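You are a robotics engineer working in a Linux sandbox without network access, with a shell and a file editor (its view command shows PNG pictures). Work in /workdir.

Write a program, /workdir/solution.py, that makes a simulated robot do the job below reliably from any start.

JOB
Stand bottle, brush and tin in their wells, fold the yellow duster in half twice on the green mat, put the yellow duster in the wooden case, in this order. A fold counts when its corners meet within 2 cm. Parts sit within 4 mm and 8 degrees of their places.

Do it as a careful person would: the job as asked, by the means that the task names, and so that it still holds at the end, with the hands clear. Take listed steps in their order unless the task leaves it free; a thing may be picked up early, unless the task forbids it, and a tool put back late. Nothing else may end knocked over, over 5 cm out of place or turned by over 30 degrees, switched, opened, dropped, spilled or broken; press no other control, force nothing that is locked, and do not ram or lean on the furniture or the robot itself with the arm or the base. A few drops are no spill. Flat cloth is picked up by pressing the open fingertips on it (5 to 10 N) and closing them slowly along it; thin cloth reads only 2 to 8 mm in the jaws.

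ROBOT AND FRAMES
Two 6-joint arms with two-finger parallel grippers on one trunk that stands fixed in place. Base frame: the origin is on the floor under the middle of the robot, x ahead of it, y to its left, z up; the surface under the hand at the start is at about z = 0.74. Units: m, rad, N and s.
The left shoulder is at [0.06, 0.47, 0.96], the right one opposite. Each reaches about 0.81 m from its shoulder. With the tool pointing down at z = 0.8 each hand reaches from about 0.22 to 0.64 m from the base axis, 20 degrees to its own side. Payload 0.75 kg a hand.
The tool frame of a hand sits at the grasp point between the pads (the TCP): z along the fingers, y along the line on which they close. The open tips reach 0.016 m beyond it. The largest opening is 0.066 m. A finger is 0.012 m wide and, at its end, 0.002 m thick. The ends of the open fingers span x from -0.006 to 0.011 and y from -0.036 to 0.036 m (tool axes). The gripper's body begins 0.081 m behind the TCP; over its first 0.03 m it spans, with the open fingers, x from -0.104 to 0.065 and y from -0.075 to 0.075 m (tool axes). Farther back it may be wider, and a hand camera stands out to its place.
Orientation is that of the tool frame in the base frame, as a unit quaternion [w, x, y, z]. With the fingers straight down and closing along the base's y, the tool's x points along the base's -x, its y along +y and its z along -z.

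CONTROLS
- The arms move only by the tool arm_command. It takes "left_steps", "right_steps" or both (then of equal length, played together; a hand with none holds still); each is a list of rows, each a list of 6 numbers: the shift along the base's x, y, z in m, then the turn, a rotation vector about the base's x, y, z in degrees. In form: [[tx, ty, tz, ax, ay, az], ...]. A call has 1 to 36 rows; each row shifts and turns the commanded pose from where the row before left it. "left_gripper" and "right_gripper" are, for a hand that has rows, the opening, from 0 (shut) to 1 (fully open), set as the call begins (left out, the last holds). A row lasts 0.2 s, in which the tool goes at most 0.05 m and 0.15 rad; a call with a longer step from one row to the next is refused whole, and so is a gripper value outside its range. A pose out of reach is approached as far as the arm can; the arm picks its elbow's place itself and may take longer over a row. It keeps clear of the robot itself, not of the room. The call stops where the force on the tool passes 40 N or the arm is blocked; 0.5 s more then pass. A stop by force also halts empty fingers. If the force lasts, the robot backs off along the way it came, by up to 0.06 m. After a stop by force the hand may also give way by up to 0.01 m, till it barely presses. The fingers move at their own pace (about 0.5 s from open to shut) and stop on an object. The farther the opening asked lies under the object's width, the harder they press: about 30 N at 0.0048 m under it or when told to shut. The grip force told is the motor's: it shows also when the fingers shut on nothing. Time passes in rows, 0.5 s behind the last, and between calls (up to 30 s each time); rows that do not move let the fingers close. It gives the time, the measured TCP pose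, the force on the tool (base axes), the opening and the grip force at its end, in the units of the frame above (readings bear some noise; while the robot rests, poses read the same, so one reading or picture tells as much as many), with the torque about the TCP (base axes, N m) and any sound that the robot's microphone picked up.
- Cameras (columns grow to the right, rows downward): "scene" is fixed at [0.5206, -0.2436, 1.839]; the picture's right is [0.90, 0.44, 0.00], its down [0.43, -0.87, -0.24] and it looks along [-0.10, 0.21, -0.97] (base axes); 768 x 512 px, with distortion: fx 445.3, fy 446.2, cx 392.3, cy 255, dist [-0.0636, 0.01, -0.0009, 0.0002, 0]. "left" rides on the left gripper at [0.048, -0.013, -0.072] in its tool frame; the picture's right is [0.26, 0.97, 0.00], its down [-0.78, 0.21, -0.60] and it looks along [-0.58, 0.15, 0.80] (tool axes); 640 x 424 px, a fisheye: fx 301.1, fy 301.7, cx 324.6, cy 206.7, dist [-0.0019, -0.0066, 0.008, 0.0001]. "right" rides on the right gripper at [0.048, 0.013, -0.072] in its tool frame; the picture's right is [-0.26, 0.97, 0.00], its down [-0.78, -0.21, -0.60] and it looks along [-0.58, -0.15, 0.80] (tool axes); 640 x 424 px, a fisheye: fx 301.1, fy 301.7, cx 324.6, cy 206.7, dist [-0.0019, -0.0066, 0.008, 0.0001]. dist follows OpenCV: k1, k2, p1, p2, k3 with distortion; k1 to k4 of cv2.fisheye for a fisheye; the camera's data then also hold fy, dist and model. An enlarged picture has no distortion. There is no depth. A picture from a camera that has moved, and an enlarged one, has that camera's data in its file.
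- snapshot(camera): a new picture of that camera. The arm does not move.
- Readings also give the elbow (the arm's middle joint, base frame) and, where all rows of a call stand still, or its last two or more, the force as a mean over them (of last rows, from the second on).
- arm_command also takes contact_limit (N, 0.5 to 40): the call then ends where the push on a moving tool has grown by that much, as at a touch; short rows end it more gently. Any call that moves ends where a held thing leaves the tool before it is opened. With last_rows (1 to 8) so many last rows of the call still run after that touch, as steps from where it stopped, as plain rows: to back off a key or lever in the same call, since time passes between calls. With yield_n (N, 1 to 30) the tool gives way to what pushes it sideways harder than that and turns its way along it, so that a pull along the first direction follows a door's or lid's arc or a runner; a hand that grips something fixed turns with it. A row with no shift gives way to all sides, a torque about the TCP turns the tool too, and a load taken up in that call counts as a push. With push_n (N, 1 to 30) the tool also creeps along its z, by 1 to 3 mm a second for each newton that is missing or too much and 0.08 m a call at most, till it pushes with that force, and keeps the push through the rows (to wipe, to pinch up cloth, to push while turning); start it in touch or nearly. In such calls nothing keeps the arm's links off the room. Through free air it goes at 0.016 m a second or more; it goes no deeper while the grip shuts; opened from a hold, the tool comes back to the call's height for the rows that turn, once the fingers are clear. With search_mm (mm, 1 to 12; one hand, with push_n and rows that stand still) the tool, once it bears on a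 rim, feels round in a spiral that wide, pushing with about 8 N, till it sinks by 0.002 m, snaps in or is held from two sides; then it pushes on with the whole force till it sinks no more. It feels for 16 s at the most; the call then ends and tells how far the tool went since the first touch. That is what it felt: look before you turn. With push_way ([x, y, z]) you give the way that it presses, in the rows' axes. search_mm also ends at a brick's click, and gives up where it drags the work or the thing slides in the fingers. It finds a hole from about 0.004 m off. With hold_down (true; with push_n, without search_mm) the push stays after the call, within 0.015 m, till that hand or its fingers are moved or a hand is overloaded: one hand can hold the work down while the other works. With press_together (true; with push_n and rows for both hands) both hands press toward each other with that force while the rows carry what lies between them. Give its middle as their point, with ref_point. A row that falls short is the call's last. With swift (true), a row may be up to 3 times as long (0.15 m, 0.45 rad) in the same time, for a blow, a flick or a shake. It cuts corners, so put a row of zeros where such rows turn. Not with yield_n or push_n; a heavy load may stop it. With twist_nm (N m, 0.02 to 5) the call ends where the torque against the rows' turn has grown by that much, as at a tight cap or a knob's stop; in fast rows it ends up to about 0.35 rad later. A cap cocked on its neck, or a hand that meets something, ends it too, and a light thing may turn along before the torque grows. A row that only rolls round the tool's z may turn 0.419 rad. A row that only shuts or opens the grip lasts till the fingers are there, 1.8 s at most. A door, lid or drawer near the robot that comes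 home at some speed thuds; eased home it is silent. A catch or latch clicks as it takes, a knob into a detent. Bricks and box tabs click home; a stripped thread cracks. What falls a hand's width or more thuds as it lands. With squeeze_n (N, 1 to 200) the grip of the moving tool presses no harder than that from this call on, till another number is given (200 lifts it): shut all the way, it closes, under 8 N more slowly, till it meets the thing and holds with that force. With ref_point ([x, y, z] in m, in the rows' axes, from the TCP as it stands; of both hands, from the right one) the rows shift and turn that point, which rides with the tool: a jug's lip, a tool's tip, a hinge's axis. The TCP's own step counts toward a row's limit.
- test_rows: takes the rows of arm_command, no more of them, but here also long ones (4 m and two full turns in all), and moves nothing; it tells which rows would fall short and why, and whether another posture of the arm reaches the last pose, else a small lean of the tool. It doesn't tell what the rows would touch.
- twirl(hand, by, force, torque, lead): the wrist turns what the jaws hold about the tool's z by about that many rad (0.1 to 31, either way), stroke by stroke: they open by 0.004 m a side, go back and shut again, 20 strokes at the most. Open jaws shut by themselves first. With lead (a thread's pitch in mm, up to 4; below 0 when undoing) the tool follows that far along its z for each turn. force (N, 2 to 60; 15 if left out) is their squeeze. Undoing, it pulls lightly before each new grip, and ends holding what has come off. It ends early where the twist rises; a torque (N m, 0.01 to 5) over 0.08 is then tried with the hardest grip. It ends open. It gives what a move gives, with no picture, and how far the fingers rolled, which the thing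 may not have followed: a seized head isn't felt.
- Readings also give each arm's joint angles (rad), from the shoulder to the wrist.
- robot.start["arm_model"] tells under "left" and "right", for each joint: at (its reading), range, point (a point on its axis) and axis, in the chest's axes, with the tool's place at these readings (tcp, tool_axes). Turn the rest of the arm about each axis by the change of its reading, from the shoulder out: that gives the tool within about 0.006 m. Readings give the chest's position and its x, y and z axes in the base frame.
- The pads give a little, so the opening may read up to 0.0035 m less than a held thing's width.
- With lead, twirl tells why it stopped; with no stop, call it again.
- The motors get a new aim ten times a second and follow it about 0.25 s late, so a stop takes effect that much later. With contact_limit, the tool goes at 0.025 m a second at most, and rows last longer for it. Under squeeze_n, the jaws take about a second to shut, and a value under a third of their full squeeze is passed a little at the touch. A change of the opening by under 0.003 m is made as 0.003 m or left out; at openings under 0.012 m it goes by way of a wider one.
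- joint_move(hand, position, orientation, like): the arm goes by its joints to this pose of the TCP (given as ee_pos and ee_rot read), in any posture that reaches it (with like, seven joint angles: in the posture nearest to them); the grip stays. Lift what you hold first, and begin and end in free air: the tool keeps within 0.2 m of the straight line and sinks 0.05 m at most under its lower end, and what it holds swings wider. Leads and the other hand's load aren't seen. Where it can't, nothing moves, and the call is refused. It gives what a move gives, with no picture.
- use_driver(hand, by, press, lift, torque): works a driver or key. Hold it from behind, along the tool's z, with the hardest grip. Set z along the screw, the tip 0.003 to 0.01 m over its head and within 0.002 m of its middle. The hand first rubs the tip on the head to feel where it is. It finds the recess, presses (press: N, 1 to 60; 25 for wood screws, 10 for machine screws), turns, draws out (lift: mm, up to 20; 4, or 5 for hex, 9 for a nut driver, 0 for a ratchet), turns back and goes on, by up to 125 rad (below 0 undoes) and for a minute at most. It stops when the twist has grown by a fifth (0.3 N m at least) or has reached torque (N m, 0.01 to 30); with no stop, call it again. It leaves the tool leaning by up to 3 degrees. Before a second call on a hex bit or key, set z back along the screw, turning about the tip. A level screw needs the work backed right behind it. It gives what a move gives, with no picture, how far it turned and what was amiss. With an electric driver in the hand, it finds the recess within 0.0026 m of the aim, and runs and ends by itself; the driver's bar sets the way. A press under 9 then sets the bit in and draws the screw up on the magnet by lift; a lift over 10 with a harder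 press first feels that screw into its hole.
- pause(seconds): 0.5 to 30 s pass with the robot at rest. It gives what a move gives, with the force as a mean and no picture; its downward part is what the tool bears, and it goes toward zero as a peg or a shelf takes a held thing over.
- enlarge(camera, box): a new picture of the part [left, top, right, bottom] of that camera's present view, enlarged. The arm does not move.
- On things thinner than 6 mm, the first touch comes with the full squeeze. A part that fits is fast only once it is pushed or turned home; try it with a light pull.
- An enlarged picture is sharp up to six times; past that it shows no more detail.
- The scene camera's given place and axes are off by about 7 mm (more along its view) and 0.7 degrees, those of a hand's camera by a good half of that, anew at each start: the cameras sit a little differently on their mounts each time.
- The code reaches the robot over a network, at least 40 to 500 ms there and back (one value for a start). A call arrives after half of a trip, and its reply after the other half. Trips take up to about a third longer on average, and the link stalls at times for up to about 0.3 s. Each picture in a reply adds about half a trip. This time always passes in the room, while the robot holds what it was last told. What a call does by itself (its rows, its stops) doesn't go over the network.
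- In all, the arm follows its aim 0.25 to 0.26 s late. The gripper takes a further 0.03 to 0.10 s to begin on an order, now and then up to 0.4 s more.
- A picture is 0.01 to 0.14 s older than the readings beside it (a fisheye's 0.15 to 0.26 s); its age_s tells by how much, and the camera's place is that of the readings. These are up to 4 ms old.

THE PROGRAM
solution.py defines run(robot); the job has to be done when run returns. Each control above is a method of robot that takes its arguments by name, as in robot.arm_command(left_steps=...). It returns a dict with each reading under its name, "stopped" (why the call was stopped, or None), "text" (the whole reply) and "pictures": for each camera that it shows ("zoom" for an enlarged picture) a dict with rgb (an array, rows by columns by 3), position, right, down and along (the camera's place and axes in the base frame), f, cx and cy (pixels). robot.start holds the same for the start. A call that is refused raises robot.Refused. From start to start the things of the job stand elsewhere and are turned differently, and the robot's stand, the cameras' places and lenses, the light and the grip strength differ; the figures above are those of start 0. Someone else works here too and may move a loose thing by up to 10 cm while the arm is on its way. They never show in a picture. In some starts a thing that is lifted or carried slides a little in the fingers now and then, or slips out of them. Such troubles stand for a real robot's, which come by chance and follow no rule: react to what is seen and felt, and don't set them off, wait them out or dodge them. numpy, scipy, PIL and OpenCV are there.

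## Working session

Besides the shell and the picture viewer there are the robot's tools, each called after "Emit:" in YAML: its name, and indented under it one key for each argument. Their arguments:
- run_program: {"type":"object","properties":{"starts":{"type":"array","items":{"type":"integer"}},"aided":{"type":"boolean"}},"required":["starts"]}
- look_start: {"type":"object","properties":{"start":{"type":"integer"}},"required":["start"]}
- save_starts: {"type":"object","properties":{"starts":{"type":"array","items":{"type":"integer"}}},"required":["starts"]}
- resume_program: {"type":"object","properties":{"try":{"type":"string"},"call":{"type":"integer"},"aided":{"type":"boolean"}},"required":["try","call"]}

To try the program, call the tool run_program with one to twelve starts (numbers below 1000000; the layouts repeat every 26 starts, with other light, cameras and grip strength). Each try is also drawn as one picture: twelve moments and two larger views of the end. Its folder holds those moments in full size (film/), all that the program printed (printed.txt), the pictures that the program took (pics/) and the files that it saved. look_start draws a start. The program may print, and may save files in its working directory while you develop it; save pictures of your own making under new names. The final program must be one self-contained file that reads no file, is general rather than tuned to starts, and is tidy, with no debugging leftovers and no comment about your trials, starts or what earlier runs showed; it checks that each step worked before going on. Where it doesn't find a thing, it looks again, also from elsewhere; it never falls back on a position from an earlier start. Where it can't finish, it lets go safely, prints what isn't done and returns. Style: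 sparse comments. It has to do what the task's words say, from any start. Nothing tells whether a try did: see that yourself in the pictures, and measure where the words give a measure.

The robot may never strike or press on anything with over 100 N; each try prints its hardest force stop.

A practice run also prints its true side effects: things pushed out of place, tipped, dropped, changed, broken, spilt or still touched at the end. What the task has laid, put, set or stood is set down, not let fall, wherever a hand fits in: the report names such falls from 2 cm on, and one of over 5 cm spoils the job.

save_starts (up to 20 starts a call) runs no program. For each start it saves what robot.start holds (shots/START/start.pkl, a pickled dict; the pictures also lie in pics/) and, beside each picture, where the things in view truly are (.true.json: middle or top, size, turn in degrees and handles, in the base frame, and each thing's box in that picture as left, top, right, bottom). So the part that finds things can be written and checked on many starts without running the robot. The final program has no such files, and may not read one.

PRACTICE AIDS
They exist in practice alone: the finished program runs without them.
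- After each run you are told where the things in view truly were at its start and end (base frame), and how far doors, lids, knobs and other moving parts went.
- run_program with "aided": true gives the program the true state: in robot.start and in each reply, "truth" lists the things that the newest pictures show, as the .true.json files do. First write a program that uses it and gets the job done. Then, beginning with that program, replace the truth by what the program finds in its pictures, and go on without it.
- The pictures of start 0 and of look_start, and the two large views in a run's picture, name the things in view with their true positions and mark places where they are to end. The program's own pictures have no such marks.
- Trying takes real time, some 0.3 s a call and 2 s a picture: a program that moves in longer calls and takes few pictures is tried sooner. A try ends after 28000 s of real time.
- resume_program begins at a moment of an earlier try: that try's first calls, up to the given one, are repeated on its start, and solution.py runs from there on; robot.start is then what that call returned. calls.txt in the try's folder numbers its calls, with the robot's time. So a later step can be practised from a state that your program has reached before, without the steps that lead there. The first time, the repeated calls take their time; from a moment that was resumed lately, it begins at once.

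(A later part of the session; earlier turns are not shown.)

```bash
cd /workdir; cat src/c_fit.py src/d_survey.py
```

```text
# ---------------------------------------------------------------- fitting shapes to pictures

def tones(rgb):
    """Log red/green, log green/blue and log brightness."""
    v = np.log(np.asarray(rgb, np.float32) + 6)
    return np.stack([v[..., 0] - v[..., 1], v[..., 1] - v[..., 2], v.mean(-1)], -1)


def sample(image, pixels):
    uv = np.asarray(pixels, np.float32)
    grid = uv.reshape(len(uv), -1, 2)
    out = cv2.remap(image, grid[..., 0], grid[..., 1], cv2.INTER_LINEAR, borderMode=cv2.BORDER_REPLICATE)
    return out.reshape(uv.shape[:-1] + image.shape[2:])


class Edges:
    """Points on a shape's edges, with their direction, a way into the shape and the tone step to expect."""

    def __init__(self):
        self.parts = []

    def add(self, points, along, inward, step, keep=True, either=0):
        rows = np.hstack([np.broadcast_to(v, points.shape) for v in (points, along, inward, step, either)])
        self.parts.append(rows[np.broadcast_to(keep, len(rows))])

    def table(self):
        return np.split(np.vstack(self.parts), [3, 6, 9], 1)


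def strength(change, step):
    """A change of tone, weighed by the step expected and by the weights for a step either way."""
    return (change * step[..., :3]).sum(-1) + norm(change * step[..., 3:])


class Fit:
    def __init__(self, pose, info, share, count, error):
        self.pose, self.info, self.share, self.count, self.error = pose, info, share, count, error


def seen_edges(pic, shape, pose, hidden):
    points, along, inward, step = shape(pose.inv() @ pic.pose.p).table()
    uv = pic.project(pose @ points)
    t = unit(pic.project(pose @ (points + 1e-4 * along)) - uv)
    n = t[:, ::-1] * [-1, 1]
    n *= np.sign(((pic.project(pose @ (points + 1e-4 * inward)) - uv) * n).sum(1))[:, None]
    keep = pic.holds(uv, 4) & ((pose @ points - pic.pose.p) @ pic.pose.R[:, 2] > 0.01)
    if hidden is not None:
        keep &= sample(hidden, uv) == 0
    return points[keep], uv[keep], n[keep], step[keep]


def pixel_slopes(pic, pose, points, uv, spread):
    return np.stack([pic.project(pose.nudged(s * 1e-3) @ points) - uv for s in spread.T], -1) * 1e3


def search_shape(pic, shape, pose, spread, hidden):
    """Cross-entropy search, coarse to fine, for the pose whose edges show the expected contrast."""
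    rng = np.random.default_rng(0)
    k = spread.shape[1]
    mean, cov = np.zeros(k), np.eye(k)
    for _ in range(7):
        at = pose.nudged(spread @ mean)
        points, uv, n, step = seen_edges(pic, shape, at, hidden)
        if len(points) < 12:
            break
        few = slice(None, None, len(points) // 160 + 1)
        points, uv, n, step = points[few], uv[few], n[few], step[few]
        slopes = pixel_slopes(pic, at, points, uv, spread)
        tries = rng.multivariate_normal(np.zeros(k), cov, 900)
        moves = np.einsum("ijk,mk->mij", slopes, tries)
        scale = np.clip(0.5 * np.sqrt(((moves * n).sum(-1) ** 2).mean()), 1.5, 12)
        image = tones(cv2.GaussianBlur(pic.rgb, (0, 0), scale / 2))
        contrast = sample(image, uv + moves + scale * n) - sample(image, uv + moves - scale * n)
        score = np.clip(strength(contrast, step), -0.3, 1).mean(1) - 0.002 * ((tries + mean) ** 2).sum(1)
        best = tries[np.argsort(-score)[:40]]
        mean, cov = mean + best.mean(0), 0.8 * np.cov(best.T).reshape(k, k) + 0.12 * cov
    return mean


def match_edges(image, uv, n, step, reach):
    """Offset along each normal of the nearest edge with the expected tone step; NaN where there is none."""
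    s = np.arange(-reach - 2, reach + 2.25, 0.5)
    line = uv[:, None] + s[:, None] * n[:, None]
    side = n[:, None, ::-1] * [-1, 1]
    rgb = sum(sample(image, line + d * side) for d in (-1.5, -0.5, 0.5, 1.5)) / 4
    tone = tones(rgb)
    contrast = strength(tone[:, 8:] - tone[:, :-8], step[:, None])
    slope = norm(rgb[:, 6:-2] - rgb[:, 2:-6])
    s = s[4:-4]
    peak = (slope[:, 1:-1] >= slope[:, :-2]) & (slope[:, 1:-1] > slope[:, 2:]) & (contrast[:, 1:-1] > 0.35)
    worth = np.minimum(contrast, 1.5) * np.sqrt(slope) * np.exp(-0.7 * (s / reach) ** 2)
    i, rows = np.where(peak, worth[:, 1:-1], -1).argmax(1) + 1, np.arange(len(uv))
    a, b, c = slope[rows, i - 1], slope[rows, i], slope[rows, i + 1]
    return np.where(peak.any(1), s[i] + 0.25 * (c - a) / np.maximum(2 * b - a - c, 1e-6), np.nan)


def fit_shape(pic, shape, pose, spread, hidden=None, search=True):
    """Fit a shape to a picture. The columns of spread are the likely shifts and turns of its pose."""
    spread = np.diag(spread) if np.ndim(spread) == 1 else spread
    spread = spread[:, norm(spread.T) > 0]
    u = search_shape(pic, shape, pose, spread, hidden) if search else np.zeros(spread.shape[1])
    image = cv2.GaussianBlur(pic.rgb.astype(np.float32), (0, 0), 0.7)
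    for reach in (6, 4, 3, 2.5):
        at = pose.nudged(spread @ u)
        points, uv, n, step = seen_edges(pic, shape, at, hidden)
        offset = match_edges(image, uv, n, step, reach) if len(points) else np.zeros(0)
        found = np.isfinite(offset)
        if found.sum() < 8:
            return Fit(pose, np.zeros((6, 6)), 0.0, 0, np.inf)
        full = np.einsum("ijk,ij->ik", pixel_slopes(pic, at, points, uv, np.eye(6) * 0.01), n)[found] * 100
        slopes, offset, du = full @ spread, offset[found], np.zeros(len(u))
        for width in np.array([1, 0.6, 0.4, 0.3]) * reach:
            weight = 0.25 / (1 + ((offset - slopes @ du) / width) ** 2) ** 2
            normal = slopes.T @ (slopes * weight[:, None]) + np.eye(len(u))
            du = np.linalg.solve(normal, slopes.T @ (weight * offset) - u)
        u = u + du
    left = np.abs(offset - slopes @ du)
    good = left < 1.5
    return Fit(pose.nudged(spread @ u), full.T @ (full * weight[:, None]), good.sum() / len(points),
               int(good.sum()), np.sqrt(np.mean(np.minimum(left, 1.5) ** 2)))


def sway(pic, pose, shift, turn):
    """The spread of a shape's seeming pose that comes from an uncertain camera."""
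    spread = np.diag([shift] * 3 + [turn] * 3)
    spread[:3, 3:] = turn * np.cross(np.eye(3), pose.p - pic.pose.p).T
    return spread


# ---------------------------------------------------------------- shapes of the case and the parts

CASE_HALF, CASE_HIGH, WALL, FLOOR = np.array([0.13, 0.105]), 0.028, 0.006, 0.005
INSERT_X, INSERT_TOP = 0.0672, 0.019
WELL_X = 0.097
WELL_Y = {"bottle": 0.0735, "brush": 0.0019, "tin": -0.0716}
PLAY = 0.0013
BOTTLE_R, TIN_R = 0.016, 0.02
BRUSH_HALF = np.array([0.04, 0.015])

WOOD_ON_MAT = np.array([3.0, 0, 0])
FOAM_ON_WOOD = np.array([-3.0, -2.5, -0.8])
LIGHTER = np.array([0, 0, 4.0])


def ring(radius, z, n=40):
    a = np.arange(n) * 2 * np.pi / n
    out = np.c_[np.cos(a), np.sin(a), 0 * a]
    return out * radius + UP * z, np.cross(UP, out), out


def rectangle(half, z, gap=0.004, trim=0.003):
    rows = []
    for k in range(4):
        out, along = flat(k * np.pi / 2), flat((k + 1) * np.pi / 2)
        length = half[1 - k % 2] - trim
        for s in np.linspace(-length, length, int(2 * length / gap) + 1):
            rows.append([out * half[k % 2] + along * s + UP * z, along, out])
    return np.array(rows).transpose(1, 0, 2)


def grazing(eye, points, along, out, radius):
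    """The outline of a rounded edge whose axis runs through the points."""
    n = unit(np.cross(along, points - eye))
    n *= np.sign((n * out).sum(1))[:, None]
    return points + radius * n, n


RIM = rectangle(CASE_HALF - WALL / 2, CASE_HIGH - WALL / 2, 0.003, 0.008)
FOOT = rectangle(CASE_HALF - WALL / 2, WALL / 2, 0.004, 0.008)
INSERT_HALF = np.array([(CASE_HALF[0] - WALL - INSERT_X) / 2, CASE_HALF[1] - WALL])
INSERT = rectangle(INSERT_HALF, INSERT_TOP, 0.002)
WELL_RIMS = {"bottle": ring(BOTTLE_R + PLAY, INSERT_TOP, 56), "tin": ring(TIN_R + PLAY, INSERT_TOP, 64),
             "brush": rectangle(BRUSH_HALF[::-1] + PLAY, INSERT_TOP, 0.002)}


def facing(eye, points, out):
    return (unit(eye - points) * out).sum(1)


def case_shape(eye, filled=()):
    edges = Edges()
    points, along, out = RIM
    outline, n = grazing(eye, points, along, out, WALL / 2)
    edges.add(outline, along, -n, WOOD_ON_MAT, facing(eye, outline, out) < -0.02)
    points, along, out = FOOT
    edges.add(grazing(eye, points, along, -UP, WALL / 2)[0], along, UP, WOOD_ON_MAT, facing(eye, points, out) > 0.1)

    def at_level(points, z):
        return points + (eye - points) * ((z - points[:, 2]) / (eye[2] - points[:, 2]))[:, None]

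    def over_rim(points):
        return (np.abs(at_level(points, CASE_HIGH - 0.001)[:, :2]) < CASE_HALF - WALL + 1e-4).all(1)

    points, along, out = INSERT
    points = points + [INSERT_X + INSERT_HALF[0], 0, 0]
    front = (out[:, 0] < -0.5) & (facing(eye, points, out) > 0)
    edges.add(points, along, -out, FOAM_ON_WOOD, ~front & over_rim(points))
    edges.add(points, along, -out, LIGHTER, front & (facing(eye, points, out) > 0.2) & over_rim(points))
    points = points - UP * (INSERT_TOP - FLOOR)
    edges.add(points, along, UP, FOAM_ON_WOOD, front & over_rim(points))

    for name, (points, along, out) in WELL_RIMS.items():
        if name in filled:
            continue
        middle = np.array([WELL_X, WELL_Y[name], 0])

        def within(p):
            if name == "brush":
                return (np.abs(p - middle)[:, :2] < BRUSH_HALF[::-1] + PLAY).all(1)
            return norm((p - middle)[:, :2]) < norm(points[0, :2])

        top = points + middle
        low = top - UP * (INSERT_TOP - FLOOR)
        on_floor = within(at_level(top, FLOOR))
        edges.add(top, along, out, FOAM_ON_WOOD, on_floor & over_rim(top))
        edges.add(top, along, out, LIGHTER, ~on_floor & (np.abs(facing(eye, top, out)) > 0.2) & over_rim(top))
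        edges.add(low, along, out, FOAM_ON_WOOD, within(at_level(low, INSERT_TOP)) & over_rim(low))
    return edges


BLUE, RED = np.array([-1.0, -1.0, 0]), np.array([1.6, -0.4, 0])
PALE_WOOD, ANY_STEP = np.array([0, 1.0, 0.4]), np.array([2.0, 2.0, 1.2])
LABEL, SHOULDER_Z, NECK_R, CAP_R, CAP_Z = (0.0175, 0.0535), 0.057, 0.0085, 0.0096, (0.0695, 0.084)
LID_R, BRUSH_ROUND = 0.018, 0.003


def bottle_shape(eye):
    edges = Edges()

    def past_cap(points):
        line = points[:, None] + unit(eye - points)[:, None] * np.linspace(0.002, 0.05, 17)[:, None]
        return ~((norm(line[..., :2]) < CAP_R + 0.001) & (line[..., 2] > CAP_Z[0]) & (line[..., 2] < CAP_Z[1])).any(1)

    for z, inward in ((0.002, UP), (LABEL[0], -UP), (LABEL[1], UP)):
        points, along, out = ring(BOTTLE_R + 0.0002, z, 56)
        edges.add(points, along, inward, BLUE, facing(eye, points, out) > 0.12)
    points, along, out = ring(BOTTLE_R, SHOULDER_Z, 56)
    slope = np.array([SHOULDER_Z - CAP_Z[0], NECK_R - BOTTLE_R])
    seen = (facing(eye, points, out) < 0) & (facing(eye, points, -slope[0] * out - slope[1] * UP) > 0)
    edges.add(points, along, -out, BLUE, seen & past_cap(points), ANY_STEP)
    points, along, out = ring(CAP_R, CAP_Z[0], 40)
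    edges.add(points, along, -UP, BLUE - LIGHTER / 4, facing(eye, points, out) > 0.03)
    points, along, out = ring(CAP_R, CAP_Z[1], 40)
    edges.add(points, along, out, BLUE - LIGHTER / 2, facing(eye, points, out) < 0.03)
    return edges


def tin_shape(eye):
    edges = Edges()
    points, along, out = ring(LID_R, 0.034, 72)
    edges.add(points, along, -out, RED, eye[2] > 0.034)
    return edges


def glaring_tin_shape(eye):
    edges = Edges()
    points, along, out = ring(TIN_R - 0.0006, 0.0335, 72)
    edges.add(points, along, -out, [0, -1.0, 1.5], eye[2] > 0.034)
    return edges


def brush_shape(eye):
    edges = Edges()
    middle, half = UP * 0.019, np.r_[BRUSH_HALF - [0.0006, 0.0003], 0.019] - BRUSH_ROUND
    for k in range(3):
        along, u, v = np.roll(np.eye(3), -k, 0)
        for a, b in ((u, v), (u, -v), (-u, v), (-u, -v)):
            points = middle + (a + b) * half + along * np.linspace(-half[k], half[k], int(half[k] / 0.001))[:, None]
            outline, n = grazing(eye, points, along, a + b, BRUSH_ROUND)
            edges.add(outline, along, -n, PALE_WOOD, (n @ a > 0) & (n @ b > 0), ANY_STEP)
    return edges


# ---------------------------------------------------------------- finding the case, and surveying the robot on it

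def corners_of(middle, half):
    signs = np.array([[a, b, c] for a in (-1, 1) for b in (-1, 1) for c in (-1, 1)])
    return np.asarray(middle, float) + signs * half


class TopView:
    """A picture redrawn on a level plane; rows run along x, columns along y."""

    def __init__(self, pic, low, high, z, cell):
        self.low, self.z, self.cell = np.array(low[:2], float), z, cell
        x, y = np.meshgrid(np.arange(low[0], high[0], cell), np.arange(low[1], high[1], cell), indexing="ij")
        self.points = np.stack([x, y, 0 * x + z], -1)
        self.pixels = pic.project(self.points)
        self.seen = pic.holds(self.pixels) & ((self.points - pic.pose.p) @ pic.pose.R[:, 2] > 0)
        self.rgb = sample(pic.rgb, self.pixels)

    def point(self, column, row):
        return np.r_[self.low + self.cell * np.array([row, column]), self.z]


def case_guesses(pic):
    view = TopView(pic, [0.1, -0.5], [0.9, 0.75], TABLE + INSERT_TOP, 0.004)
    red, warm, _ = tones(cv2.GaussianBlur(view.rgb, (0, 0), 0.7)).transpose(2, 0, 1)
    green = np.clip((0.1 - red) / 0.12, 0, 1)
    wood = np.clip((red + warm - 0.42) / 0.2, 0, 1) * np.clip((red - 0.15) / 0.1, 0, 1)
    foam = (1 - green) * np.clip((0.62 - red - warm) / 0.15, 0, 1)
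    x, y = np.mgrid[-46:47, -46:47] * view.cell
    found = []
    for yaw in np.radians(np.arange(0, 360, 10)):
        u, v = x * np.cos(yaw) + y * np.sin(yaw), y * np.cos(yaw) - x * np.sin(yaw)
        out = np.maximum(np.abs(u) - CASE_HALF[0], np.abs(v) - CASE_HALF[1])
        holes = (np.abs(u - WELL_X) < 0.019) & (np.abs(v) < 0.092)
        zones = [(1 - wood, (out > 0.005) & (out < 0.02)), (wood, (out < -0.008) & (u < INSERT_X - 0.006)),
                 (foam, (out < -WALL) & (u > INSERT_X) & ~holes)]
        score = sum(cv2.filter2D(m * view.seen, -1, (z / z.sum()).astype(np.float32), borderType=0) for m, z in zones)
        _, best, _, at = cv2.minMaxLoc(score)
        found.append((best, Pose(at_height(view.point(*at), TABLE), rot_z(yaw))))
    return [pose for _, pose in sorted(found, key=lambda f: -f[0])[:4]]


def level_spread(shift, turn):
    return np.array([shift, shift, 0, 0, 0, turn])


def finger_shape(eye):
    edges = Edges()
    lines = [([5.9, 28.1, 3], [-11.5, 32.9, -45], 22, [1, 0, 0]), ([14, 30.7, 3], [19.7, 42.7, -25], 22, [-1, 0, 0]),
             ([5.9, 28.1, 3], [14, 28.1, 3], 8, [0, 0, -1])]
    for mirror in ([1e-3, 1e-3, 1e-3], [1e-3, -1e-3, 1e-3]):
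        for a, b, n, inward in lines:
            points = np.linspace(a, b, n + 2)[1:-1] * mirror
            edges.add(points, unit(points[1] - points[0]), inward, -0.6 * LIGHTER)
    return edges


def finger_mask(pic, width, grow=0.002):
    """Where the fingers hide the view of their hand's camera."""
    mask = np.zeros(pic.rgb.shape[:2], np.uint8)
    blade = np.array([[-1.5, 0, 16], [8.5, 0, 16], [8.5, 2, 16], [-17, 0, -58], [-17, 25, -58], [19, 0, -40],
                      [19, 22, -40]]) / 1e3
    root = corners_of([0.009, 0.015, -0.053], [0.026, 0.012, 0.008])
    for mirror in ([1, 1, 1], [1, -1, 1]):
        for part in (blade, root):
            points = (part + [0, width / 2, 0]) * mirror
            points = (points[:, None] + corners_of([0, 0, 0], grow)).reshape(-1, 3)
            hull = cv2.convexHull(np.clip(pic.project(pic.tool @ points), -3e3, 3e3).astype(np.int32))
            cv2.fillConvexPoly(mask, hull, 255)
    return mask


class Survey:
    """Joint offsets, camera mounts and the case's place, adjusted together to all sights of the case."""

    SPREAD = np.r_[([0.015, 0.008, 0.008, 0.04, 0.02, 0.03] + [0.003] * 3 + [0.005] * 3) * 2,
                   [0.005] * 3, [0.008] * 3, 0.05, 0.05, 0.2]

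    def __init__(self, rig, case):
        self.rig, self.first, self.case = rig, case, case
        self.sights, self.u = [], np.zeros(len(self.SPREAD))

    def add(self, pic, fit, arm=None, fingers=False):
        axes = np.kron(np.eye(2), pic.pose.R)
        doubt = np.linalg.inv(axes.T @ fit.info @ axes + np.eye(6)) + np.diag([0.0005] * 3 + [0.001] * 3) ** 2
        weights = np.linalg.cholesky(np.linalg.inv(doubt)).T
        self.sights.append((arm, arm and pic.q, fingers, pic.pose.inv() @ fit.pose, weights))

    def unpack(self, u):
        x = u * self.SPREAD
        return ({arm: x[12 * i:12 * i + 12] for i, arm in enumerate(self.rig.arms)},
                self.rig.overview.told.nudged(x[24:30]), self.first.nudged(np.r_[x[30:32], 0, 0, 0, x[32]]))

    def misfit(self, u):
        errors, overview, case = self.unpack(u)
        out = [u]
        for arm, q, fingers, seen, weights in self.sights:
            camera = arm.mount.nudged(errors[arm][6:]) if arm else overview
            if arm and not fingers:
                camera = forward(arm.side, q + errors[arm][:6]) @ camera
            out.append(weights @ seen.gap(camera.inv() @ (Pose() if fingers else case)))
        return np.concatenate(out)

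    def solve(self):
        self.u = least_squares(self.misfit, self.u, loss="soft_l1", f_scale=2.5, max_nfev=12).x
        errors, self.rig.overview.pose, self.case = self.unpack(self.u)
        for arm, x in errors.items():
            arm.q = arm.q + x[:6] - arm.offsets
            arm.offsets, arm.mount_error = x[:6], x[6:]

    def views(self, arm, count=5):
        """Reachable poses, as unlike as can be, from which the hand sees the case."""
        rng = np.random.default_rng(0)
        options = []
        for _ in range(700):
            axes = tool_axes(rng.uniform(-1.7, 1.7), rng.uniform(-0.15, 0.5)) @ rot_z(rng.uniform(-0.3, 0.3))
            sight = axes @ arm.mount.R @ unit(np.array([0, -0.33, 1]))
            eye = self.case @ [0.02, 0, 0] + rng.uniform(-0.04, 0.04, 3) * [1, 1, 0]
            eye = eye + sight * rng.uniform(0.21, 0.3) / min(sight[2], -0.1)
            pose = Pose(eye - axes @ arm.mount.p, axes)
            q = inverse(arm.side, pose)
            if slack(q) > 0.1 and pose.p[2] > TABLE + 0.14 and pose.p[0] > 0.27 and sight[2] < -0.55:
                options.append(q)
        options, chosen = np.array(options), []
        while len(options) and len(chosen) < count:
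            others = np.array(chosen or [options.mean(0)])
            chosen.append(options[norm(options[:, None] - others).min(1).argmax()])
        return [forward(arm.side, q) for q in sorted(chosen, key=lambda q: q[5])]

    def run(self):
        pic = self.rig.look(self.case @ corners_of([0, 0, 0.015], [0.15, 0.12, 0.015]))
        fit = fit_shape(pic, case_shape, self.case, sway(pic, self.case, 0.005, 0.008))
        if fit.share > 0.4:
            self.add(pic, fit)
        for arm in self.rig.arms[::-1]:
            for pose in self.views(arm):
                self.rig.travel({arm: pose}, rest=1)
                pic = arm.look()
                fit = fit_shape(pic, case_shape, self.case, sway(pic, self.case, 0.008, 0.045), pic.hidden)
                if fit.share > 0.55 and fit.count > 150:
                    self.add(pic, fit, arm)
                fit = fit_shape(pic, finger_shape, pic.tool, sway(pic, pic.tool, 0.003, 0.004))
                if fit.share > 0.8:
                    self.add(pic, fit, arm, fingers=True)
            self.solve()
            self.rig.park(arm)


def find_case(rig):
    pic = rig.look()
    fits = [fit_shape(pic, case_shape, pose, level_spread(0.008, 0.08)) for pose in case_guesses(pic)]
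    best = max(fits, key=lambda fit: fit.share)
    return best.pose if best.share > 0.4 else None
```

```bash
cd /workdir; cat src/e_parts.py src/g_wells.py
```

```text
# ---------------------------------------------------------------- room for the hand

def lattice(low, high, gap):
    axes = [np.linspace(a, b, int((b - a) / gap) + 2) for a, b in zip(low, high)]
    points = np.stack(np.meshgrid(*axes), -1).reshape(-1, 3)
    return points[((points == low) | (points == high)).any(1)]


HAND_BODY = np.vstack([lattice([-0.04, -0.075, -0.15], [0.04, 0.075, -0.081], 0.026),
                       lattice([-0.104, -0.028, -0.16], [-0.04, 0.028, -0.081], 0.026),
                       lattice([0.03, -0.025, -0.11], [0.065, 0.025, -0.065], 0.02)])
FINGER = np.array([[x, y, z] for z in np.r_[16:-20:-5, -28:-65:-12]
                   for x in np.linspace(np.interp(z, [-58, 16], [-17, -1.5]), np.interp(z, [-40, 16], [19, 8.5]), 3)
                   for y in (0, np.interp(z, [-40, 16], [22, 2]))]) / 1e3


def hand_points(width):
    finger = FINGER + [0, width / 2, 0]
    return np.vstack([HAND_BODY, finger, finger * [1, -1, 1]])


class Solid:
    """An upright prism with rounded sides, standing on the origin of its pose."""

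    def __init__(self, pose, half, height, radius=0.0):
        self.pose, self.half, self.height, self.radius = pose, np.array(half), height, radius

    def distance(self, points):
        p = (points - self.pose.p) @ self.pose.R
        side = np.abs(p[..., :2]) - self.half
        side = norm(side.clip(0)) + side.max(-1).clip(None, 0) - self.radius
        top = np.abs(p[..., 2] - self.height / 2) - self.height / 2
        return np.hypot(side.clip(0), top.clip(0)) + np.maximum(side, top).clip(None, 0)


STAND = Solid(Pose([0, 0, 0]), [0.18, 0.8], 0.83)


def case_solids(case):
    x, y = CASE_HALF - WALL / 2
    return [Solid(case @ Pose([k * x, 0, 0]), [WALL / 2, y], CASE_HIGH) for k in (-1, 1)] + \
           [Solid(case @ Pose([0, k * y, 0]), [x, WALL / 2], CASE_HIGH) for k in (-1, 1)]


def room(poses, points, solids):
    """The least gap between points that ride on the poses and the solids."""
    points = np.vstack([pose @ points for pose in poses])
    return min(solid.distance(points).min() for solid in solids + [STAND])


# ---------------------------------------------------------------- the parts

def cover(pic, points):
    """Mark what lies behind a convex thing as hidden."""
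    if ((points - pic.pose.p) @ pic.pose.R[:, 2]).max() > 0:
        cv2.fillConvexPoly(pic.hidden, cv2.convexHull(np.clip(pic.project(points), -3e3, 3e3).astype(np.int32)), 255)


class Part:
    """A thing that goes into a well. Its pose is that of its foot; a long one lies along its x."""

    def __init__(self, name, shapes, half, radius, height, hold, mark):
        self.name, self.shapes, self.half, self.radius = name, shapes, np.array(half), radius
        self.height, self.hold, self.mark = height, hold, mark
        self.width, self.round = 2 * (half[1] + radius), radius > 0
        self.pose, self.seated = None, False
        self.well = Pose([WELL_X, WELL_Y[name], FLOOR], rot_z(np.pi / 2))
        rims = [ring(radius, z, 12) if self.round else rectangle(self.half, z, 0.015, 0) for z in (0, height / 2, height)]
        self.points = np.vstack([rim[0] for rim in rims])

    @property
    def solid(self):
        return Solid(self.pose, self.half, self.height, self.radius)

    def hull(self, pose):
        return pose @ (self.points + unit(self.points * [1, 1, 0]) * 0.002)

    def turns(self):
        """The turns about its upright axis that leave it looking the same."""
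        return [Pose(R=rot_z(a)) for a in np.arange(0, 2 * np.pi - 0.01, np.pi / 12 if self.round else np.pi)]

    def like(self, pose, other):
        """The pose, among those that look the same, that is turned most like the other."""
        turn = wrap((pose.inv() @ other).yaw)
        return pose @ Pose(R=rot_z(turn if self.round else turn - wrap(turn, np.pi)))

    def grasp(self, tilt):
        """The hand's pose in the part's frame."""
        axes = tool_axes(0, tilt)
        return Pose(UP * self.hold - axes @ [0.003, 0, 0.004], axes)

    def fit(self, pic, pose, spread, search=True):
        fits = [fit_shape(pic, shape, pose, spread, pic.hidden, search) for shape in self.shapes]
        return next((fit for fit in fits if fit.share > 0.6), max(fits, key=lambda fit: fit.share))

    def guesses(self, pic, low, high):
        """Places where a patch of the part's size and colour stands out on all sides."""
        cue, z, inner, outer = self.mark
        view = TopView(pic, low, high, TABLE + z, 0.002)
        feature = cue(*sample(tones(cv2.GaussianBlur(pic.rgb, (0, 0), 1)), view.pixels).transpose(2, 0, 1))
        clear = view.seen & (sample(pic.hidden, view.pixels) == 0)
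        x, y = np.mgrid[-28:29, -28:29] * view.cell
        found = []
        for yaw in [0.0] if self.round else np.arange(12) * np.pi / 12:
            u, v = x * np.cos(yaw) + y * np.sin(yaw), y * np.cos(yaw) - x * np.sin(yaw)
            out = np.hypot(u, v) - self.radius if self.round else np.maximum(np.abs(u) - self.half[0], np.abs(v) - self.half[1])
            sector = np.round(np.arctan2(v / self.width, u / (self.half[0] + self.radius) / 2) * 4 / np.pi) % 8
            inside, around = ((out > a) & (out < b) for a, b in (inner, outer))
            zones = [inside] + [around & (sector == k) for k in range(8)]
            inside, *around = [cv2.filter2D(feature, -1, np.float32(zone / zone.sum())) for zone in zones]
            steps = np.sort(inside - around, 0)
            score = (0.3 * steps[0] + 0.4 * steps[1] + 0.3 * steps[2]) * clear
            peaks = np.argwhere((score == cv2.dilate(score, np.ones((21, 21)))) & (score > 0.07))
            found += [(score[i, j], Pose(at_height(view.point(j, i), TABLE), rot_z(yaw))) for i, j in peaks]
        best = []
        for score, pose in sorted(found, key=lambda f: -f[0]):
            if len(best) < 3 and all(norm(pose.p - other.p) > 0.02 for other in best):
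                best.append(pose)
        return best

    def find(self, pic, low, high, closer=None):
        """Where it stands in that area, or None. closer takes a picture of a place."""
        for pose in self.guesses(pic, low, high):
            view = closer(pose) if closer else pic
            fit = self.fit(view, pose, np.hstack([np.diag(level_spread(0.003, 0.1)), sway(view, pose, 0.003, 0.003)]))
            if fit.share > 0.4 and fit.count > 14:
                return Pose(at_height(fit.pose.p, TABLE), rot_z(fit.pose.yaw))
        return None


def all_parts():
    blue = lambda red, warm, light: 3 * np.clip(-0.1 - red - warm, 0, 0.7)
    pale = lambda red, warm, light: 3 * np.minimum(red, 0.1) + 2 * warm + 1.2 * light
    lid = lambda red, warm, light: red - 1.5 * warm + 1.2 * light
    return [Part("bottle", [bottle_shape], [0, 0], BOTTLE_R, 0.084, 0.04, (blue, 0.06, (-0.008, 0.001), (0.01, 0.02))),
            Part("brush", [brush_shape], BRUSH_HALF, 0, 0.038, 0.029, (pale, 0.038, (-0.012, -0.002), (0.002, 0.014))),
            Part("tin", [tin_shape, glaring_tin_shape], [0, 0], TIN_R, 0.034, 0.027,
                 (lid, 0.034, (-0.01, -0.002), (0.003, 0.01)))]


# ---------------------------------------------------------------- the case and its wells

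AREA = np.array([[0.17, -0.3, TABLE], [0.82, 0.66, TABLE]])
CASE_BOX = corners_of([0, 0, CASE_HIGH / 2], np.r_[CASE_HALF, CASE_HIGH / 2])
HIGH, HOVER = TABLE + 0.165, INSERT_TOP - FLOOR + 0.006


class Slipped(Trouble):
    pass


class Bench:
    """Where the case and the parts are, and how the left hand moves them."""

    def __init__(self, rig, case):
        self.rig, self.arm, self.case, self.parts = rig, rig.left, case, all_parts()
        self.cloth = []

    def solids(self, but=None):
        return case_solids(self.case) + [p.solid for p in self.parts if p is not but and p.pose is not None]

    def set_case(self, pose):
        self.case = Pose(at_height(pose.p, TABLE), rot_z(pose.yaw))
        for part in self.parts:
            if part.seated:
                part.pose = self.case @ part.well

    def fit_case(self, pic, guess, spread, held=None):
        filled = [part for part in self.parts if part.seated or part is held]
        for part in filled:
            cover(pic, part.hull(guess @ part.well) if part.seated else part.hull(part.pose))
        return fit_shape(pic, lambda eye: case_shape(eye, [p.name for p in filled if p.seated]), guess, spread, pic.hidden)

    def see_case(self, guess=None):
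        """Find the case again from above."""
        self.rig.park()
        for _ in range(3):
            guess = guess or self.case
            pic = self.rig.look(guess @ corners_of([0, 0, 0.015], [0.17, 0.145, 0.015]))
            fit = self.fit_case(pic, guess, level_spread(0.012, 0.1))
            print('case %.2f' % fit.share, mm(fit.pose.p - guess.p)[:2], '%.1f' % np.degrees(fit.pose.yaw))  #dev
            if fit.share > 0.45:
                return self.set_case(fit.pose)
            guess = find_case(self.rig)
        raise Trouble("the case is not in sight")

    def locate(self, parts):
        """Find loose parts from above; failing that, with the hand's camera from several places."""
        rig, arm = self.rig, self.arm
        rig.park()
        for part in parts:
            part.pose = None
        for view in [None] + [(x, y) for y in (0.25, 0.45, 0.05) for x in (0.3, 0.52)]:
            if view is None:
                pic, (low, high) = rig.look(), AREA
            else:
                point = np.array([*view, TABLE + 0.2])
                rig.travel({arm: arm.reach(point, tool_axes(heading(point - SHOULDER[arm.side])))},
                           grips={arm: FULL_OPEN}, rest=1)
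                pic, low, high = arm.look(), np.maximum(point - 0.2, AREA[0]), np.minimum(point + 0.25, AREA[1])
            closer = None if view else lambda pose: rig.look(corners_of(pose.p + UP * 0.04, 0.06))
            keep(pic, f'locate{view}')  #dev
            cover(pic, self.case @ CASE_BOX)
            for part in self.parts:
                if part.pose is not None:
                    cover(pic, part.hull(part.pose))
                elif part in parts:
                    part.pose = part.find(pic, low, high, closer)
                    (view or not part.pose) and print('found', part.name, view, part.pose and mm(part.pose.p)[:2])  #dev
            if all(part.pose is not None for part in parts):
                return
        raise Trouble("not found: " + ", ".join(part.name for part in parts if part.pose is None))

    def ease(self, poses, width, solids):
        """Over 1 where the poses are well in reach and leave the hand room."""
        free = min(slack(inverse(self.arm.side, pose)) for pose in poses)
        return free - 1 if free < 0 else min(free / 0.15, room(poses, hand_points(width), solids) / 0.008, 1.5)

    def plan(self, part, goal):
        """One grasp that suits both places: the part's pose at each, and the hand's on it."""
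        solids, plans = self.solids(part), []
        for tilt in np.radians([0, 8, 16, 24, 32, 40, -8, -16]):
            hand, ends = part.grasp(tilt), []
            for place, width in ((part.pose, part.width + 0.02), (goal, part.width + 0.002)):
                options = []
                for turn in part.turns():
                    pose = place @ turn @ hand
                    way = UP if place is goal else -pose.R[:, 2]
                    ease = self.ease([pose + way * d for d in (0, 0.02, 0.05)], width, solids)
                    options.append((ease - 0.08 * abs(inverse(self.arm.side, pose)[5]), place @ turn))
                ends.append(max(options, key=lambda option: option[0]))
            eases = sorted(ease for ease, _ in ends)
            plans.append((eases[0] + 0.3 * eases[1] - 0.8 * abs(tilt), eases[0], ends[0][1], ends[1][1], hand))
        best = max(plans, key=lambda plan: plan[0])
        print(part.name, '%.1f/%.0f' % (best[1], np.degrees(np.arcsin(best[4].R[0, 2]))))  #dev
        return best[1:]

    def sight(self, part, near, shift):
        """The standing part as the hand's camera sees it, or None."""
        pic = self.arm.look()
        fit = part.fit(pic, near, np.hstack([np.diag(level_spread(shift, 8 * shift)), sway(pic, near, 0.003, 0.006)]))
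        self.n = getattr(self, 'n', 0) + 1; keep(pic, f'{part.name}{self.n:02d}_see', near=(near.p, near.R))  #dev
        (fit.share < .5 or norm(fit.pose.p - near.p) > .007) and print('see %.2f' % fit.share, mm(fit.pose.p - near.p, near.yaw))  #dev
        if fit.share < 0.42 or fit.count < 20:
            return None
        middle = fit.pose @ (UP * part.hold)
        return Pose(middle - UP * part.hold, near.R if part.round else rot_z(fit.pose.yaw))

    def take(self, part, goal):
        """Pick the part up. Returns its pose at the goal and the hand's pose on it."""
        rig, arm = self.rig, self.arm
        opening = min(part.width + 0.024, FULL_OPEN)
        for _ in range(5):
            _, place, to, hand = self.plan(part, goal)
            back = -(place @ hand).R[:, 2]
            above = back * (HIGH - (place @ hand).p[2]) / back[2]
            rig.travel({arm: place @ hand + above}, grips={arm: FULL_OPEN}, rest=1)
            seen = self.sight(part, place, 0.007)
            if seen is not None and norm(seen.p - place.p) < 0.025:
                place = Pose(at_height(seen.p, TABLE), seen.R)
                arm.follow([place @ hand + back * (part.height + 0.035 - part.hold)], 0.025, rest=1)
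                seen = self.sight(part, place, 0.003)
            if seen is not None and norm(seen.p - place.p) < 0.015:
                place = seen
                arm.follow([place @ hand + back * (part.height + 0.025 - part.hold), place @ hand], 0.012,
                           grips={arm: opening}, rest=1)
                place = self.sight(part, place, 0.001) or place
                rig.settle({arm: place @ hand}, 0.003, 1)
                arm.grip(0, 5)
                print('shut %.1f' % (arm.width * 1e3), mm(arm.pose.p - (place @ hand).p, place.yaw))  #dev
                if -0.005 < arm.width - part.width < 0.002:
                    shift = (place.inv() @ arm.pose.p - hand.p) * [1, 0, 1]
                    return to, hand + shift
                arm.grip(opening, 3)
            arm.follow([arm.aim + back * (HIGH - arm.aim.p[2]) / back[2]], 0.02)
            self.locate([part])
        raise Trouble(f"the {part.name} could not be picked up")

    def glide(self, poses, step, **options):
        """Straight lines for the hand, which turns the way its joints allow."""
        arm, path = self.arm, []
        arm.rebase()
        start, q = arm.aim.p, arm.q
        for pose in poses:
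            goal = inverse(arm.side, pose)
            n = int(max(norm(pose.p - start) / step, np.abs(goal - q).max() / 0.13)) + 1
            path += [inverse(arm.side, Pose(start + (pose.p - start) * t, forward(arm.side, q + (goal - q) * t).R))
                     for t in np.linspace(0, 1, n + 1)[1:]]
            start, q = pose.p, goal
        return self.rig.play({arm: path}, **options)

    def check_hold(self, part):
        if self.arm.width < part.width - 0.008:
            raise Slipped(f"the {part.name} slipped out of the hand")

    def carry(self, part, to, hand, least):
        """Bring the part over its goal on the lowest way that has room."""
        arm, start, end, solids = self.arm, self.arm.pose, to @ hand, self.solids(part)
        points = np.vstack([hand_points(part.width), hand.inv() @ part.points])
        a, b = (inverse(arm.side, pose) for pose in (start, end))
        turned = forward(arm.side, (a + b) / 2).R
        ways = []
        for height in np.arange(least, 0.125, 0.02):
            z = TABLE + hand.p[2] + height
            for aside in (0, 0.06, -0.06, 0.11, -0.11):
                via = (start.p + end.p) / 2 + np.cross(UP, unit(end.p - start.p)) * aside
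                way = [Pose(at_height(p, z), R) for p, R in ((start.p, start.R), (via, turned), (end.p, end.R))]
                if slack(inverse(arm.side, way[1])) > 0.02 or not aside:
                    gap = room([p.toward(q, t) for p, q in zip(way, way[1:]) for t in np.linspace(0.1, 0.9, 9)], points, solids)
                    ways.append((min(gap, 0.013) - 0.05 * height - 0.005 * abs(aside), way))
        way = max(ways, key=lambda option: option[0])[1]
        self.rig.lift([arm], way[0].p[2] - start.p[2], holding=True)
        self.check_hold(part)
        self.glide(way[1:], 0.025, holding=True, rest=1)
        print('carried', mm(way[0].p - start.p)[2], '%.1f' % (arm.width * 1e3))  #dev
        self.check_hold(part)

    def in_hand(self, part, pic, hand):
        """The hand's pose on the held part: between the jaws it can only slide and swivel."""
        pose, (x, y, z) = pic.tool @ hand.inv(), pic.tool.R.T
        turn = lambda axis: np.r_[np.cross(axis, pose.p - pic.tool.p), axis]
        spread = np.array([np.r_[x * 0.003, 0, 0, 0], np.r_[y * 0.0007, 0, 0, 0], np.r_[z * 0.004, 0, 0, 0],
                           turn(x) * 0.004, turn(y) * 0.1, turn(z) * 0.006]).T
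        fit = part.fit(pic, pose, spread)
        self.share = fit.share  #dev
        return fit.pose.inv() @ pic.tool if fit.share > 0.45 else hand

    def release(self, part, gap):
        arm = self.arm
        arm.grip(part.width + gap, 4)
        arm.q = arm.joints
        arm.follow([arm.aim + UP * 0.004, arm.aim + UP * 0.025], 0.008, free=False)
        back = -arm.aim.R[:, 2]
        arm.follow([arm.aim + back * (part.height + 0.01 - part.hold)], 0.02, grips={arm: FULL_OPEN}, rest=1)

    def rise(self):
        self.arm.follow([Pose(at_height(self.arm.aim.p, max(HIGH, self.arm.aim.p[2])), self.arm.aim.R)])

    def put_aside(self, part, spot):
        arm = self.arm
        to, hand = self.take(part, Pose(spot))
        self.carry(part, to, hand, 0.02)
        hand = self.in_hand(part, arm.look(), hand)
        arm.follow([to @ hand + UP * 0.01, to @ hand - UP * 0.001], 0.008, holding=True, rest=1)
        self.release(part, 0.012)
        self.rise()
        part.pose = to

    def over_well(self, part, case, hand):
        """From one picture: the case, the hand's pose on the part, and the part's pose in its well."""
        self.check_hold(part)
        pic = self.arm.look()
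        self.n += 1; keep(pic, f'{part.name}{self.n:02d}_over', case=(case.p, case.R), hand=(hand.p, hand.R))  #dev
        hand = self.in_hand(part, pic, hand)
        part.pose = pic.tool @ hand.inv()
        well = case @ part.well
        spread = np.hstack([sway(pic, case, 0.003, 0.006), np.diag(level_spread(0.003, 0.01))])
        spread[:3, -1] = 0.02 * np.cross(UP, case.p - well.p)
        spread[5, -1] = 0.02
        fit = self.fit_case(pic, case, spread, part)
        self.info = '%.1f/%.1f/%d' % (self.share, fit.share, fit.count)  #dev
        case = fit.pose if fit.share > 0.4 and fit.count > 25 else case
        return case, hand, part.like(case @ part.well, part.pose)

    def corner_first(self, part, seat, hand):
        """Dip the tilted part's low corner into the well, walk it to the wall in light touches, and set it upright."""
        arm, way = self.arm, self.case.R @ unit(np.array([-1.0, -1.0, 0]))

        def held(tilt, shift, depth):
            R = rot(np.cross(UP, way) * tilt) @ seat.R
            height = INSERT_TOP - FLOOR - depth - (part.points @ R.T)[:, 2].min()
            return Pose(seat.p + way * shift + UP * height, R) @ hand

        depth = -0.004
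        self.depth = []  #dev
        arm.rebase()
        for shift in np.linspace(-0.005, 0.005, 5):
            deeper = np.clip(depth + 0.007, 0.008, 0.016)
            arm.follow([held(0.22, shift, depth - 0.0015), held(0.22, shift, deeper)], 0.004, free=False, holding=True)
            depth = deeper + arm.aim.p[2] - arm.pose.p[2]
            self.depth.append(round(depth * 1e3))  #dev
            arm.q = arm.joints
        arm.follow([held(0.22, 0.004, depth - 0.001), held(0.08, 0.003, depth - 0.001), held(0, 0.001, depth),
                    held(0, 0, max(depth + 0.003, 0.014))], 0.003, free=False, holding=True, rest=1)

    def insert(self, part):
        arm = self.arm
        to, hand = self.take(part, self.case @ part.well)
        self.carry(part, to, hand, 0.04)
        case, hand, seat = self.over_well(part, self.case, hand)
        for _ in range(4):
            for _ in range(3):
                self.glide([seat @ hand + UP * HOVER], 0.01, holding=True, rest=1)
                case, hand, seat = self.over_well(part, case, hand)
                if norm(seat.p + UP * HOVER - part.pose.p) < 0.005:
                    break
            t0 = mm(seat.p - part.pose.p),  #dev
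            self.corner_first(part, seat, hand)
            case, hand, seat = self.over_well(part, case, hand)
            miss = seat.inv() @ part.pose
            print(*t0, self.depth, '>', mm(miss.p), '%.0f' % np.degrees(miss.lean))  #dev
            if miss.p[2] < 0.0045 and miss.lean < 0.09:
                break
            self.rig.lift([arm], 0.03, holding=True)
        self.release(part, 0.005)
        part.seated = True
        self.set_case(self.case)
        self.rise()

    def swept(self, goal, points):
        return np.min([Solid(self.case.toward(goal, t), CASE_HALF, 1).distance(points) for t in np.linspace(0, 1, 12)], 0)

    def in_the_way(self, goal):
        gaps = [(part, *(self.swept(g, part.pose @ part.points).min() for g in (goal, self.case)))
                for part in self.parts if not part.seated]
        return [part for part, gap, now in gaps if gap < min(0.03, now - 0.004)]

    def working_place(self):
        """A place for the case with all wells in easy reach and few parts in the way."""
        places = [Pose([x, y, TABLE]) for x in np.arange(0.36, self.case.p[0] + 0.02, 0.02)
                  for y in np.arange(self.case.p[1], 0.4, 0.02)]
        return min(places, key=lambda place: len(self.in_the_way(place)) + 2 * norm(place.p - self.case.p)
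                   + 30 * max(0, norm((place @ self.parts[-1].well.p - SHOULDER[self.arm.side])[:2]) - 0.595))

    def free_spot(self, part, goal):
        spots = np.array([[x, y, TABLE] for x in np.arange(0.3, 0.56, 0.02) for y in np.arange(0.15, 0.6, 0.02)])
        gap = np.min([self.swept(goal, spots)] + [p.solid.distance(spots) for p in self.parts if p is not part], 0)
        return spots[(norm(spots - part.pose.p) + 10 * (0.085 - gap).clip(0)).argmin()]

    def slide(self, goal):
        """Slide the case along the table by its wall."""
        rig, arm = self.rig, self.arm
        way, opening, options = unit(goal.p - self.case.p), 0.03, []
        loose = [p.solid for p in self.parts if not p.seated]
        inside = [p.solid for p in self.parts if p.seated] + self.cloth
        for point, along, _ in zip(*rectangle(CASE_HALF - WALL / 2, 0.014, 0.015, 0.025)):
            for facing_way in (along, -along) if point[0] < INSERT_X - 0.02 else ():
                poses = [arm.reach(place @ point, tool_axes(place.yaw + heading(facing_way)), quiet=True)
                         for place in (self.case.toward(goal, t) for t in np.linspace(0, 1, 6))]
                ease = min(self.ease(poses, opening, loose), self.ease(poses[:1], opening, inside))
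                lever = abs(np.cross(self.case.R @ point, way)[2])
                lean = max(np.arccos(-pose.R[2, 2]) for pose in poses)
                options.append((min(ease, 1) - 6 * lever - 2 * lean - 0.05 * abs(inverse(arm.side, poses[0])[5]), poses))
        poses = max(options, key=lambda option: option[0])[1]
        rig.travel({arm: Pose(at_height(poses[0].p, HIGH), poses[0].R)}, grips={arm: FULL_OPEN})
        arm.follow([poses[0] + UP * 0.06], rest=1)
        pic = arm.look()
        fit = self.fit_case(pic, self.case, sway(pic, self.case, 0.005, 0.012))
        print('wall %.2f' % fit.share, mm((fit.pose @ self.case.inv() @ poses[0]).p - poses[0].p), mm(self.case.inv() @ poses[0].p)[:2])  #dev
        if fit.share < 0.4:
            self.rise()
            return self.see_case()
        shift = fit.pose @ (self.case.inv() @ poses[0].p) - poses[0].p
        poses = [pose + shift * [1, 1, 0] for pose in poses]
        arm.follow([poses[0] + UP * 0.03, poses[0]], 0.015, grips={arm: opening}, rest=1)
        arm.grip(0, 4)
        if 0.002 < arm.width < 0.011:
            arm.follow(poses[1:], 0.012, free=False, rest=1)
            for _ in range(2):
                rig.nudge({arm: (poses[-1].p - arm.pose.p) * [1, 1, 0]})
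        before, after = (Pose(pose.p * [1, 1, 0], rot_z(heading(pose.R[:, 1]))) for pose in (poses[0], arm.pose))
        arm.grip(0.02, 3)
        rig.lift([arm], 0.04)
        self.rise()
        self.see_case(after @ before.inv() @ self.case)
```

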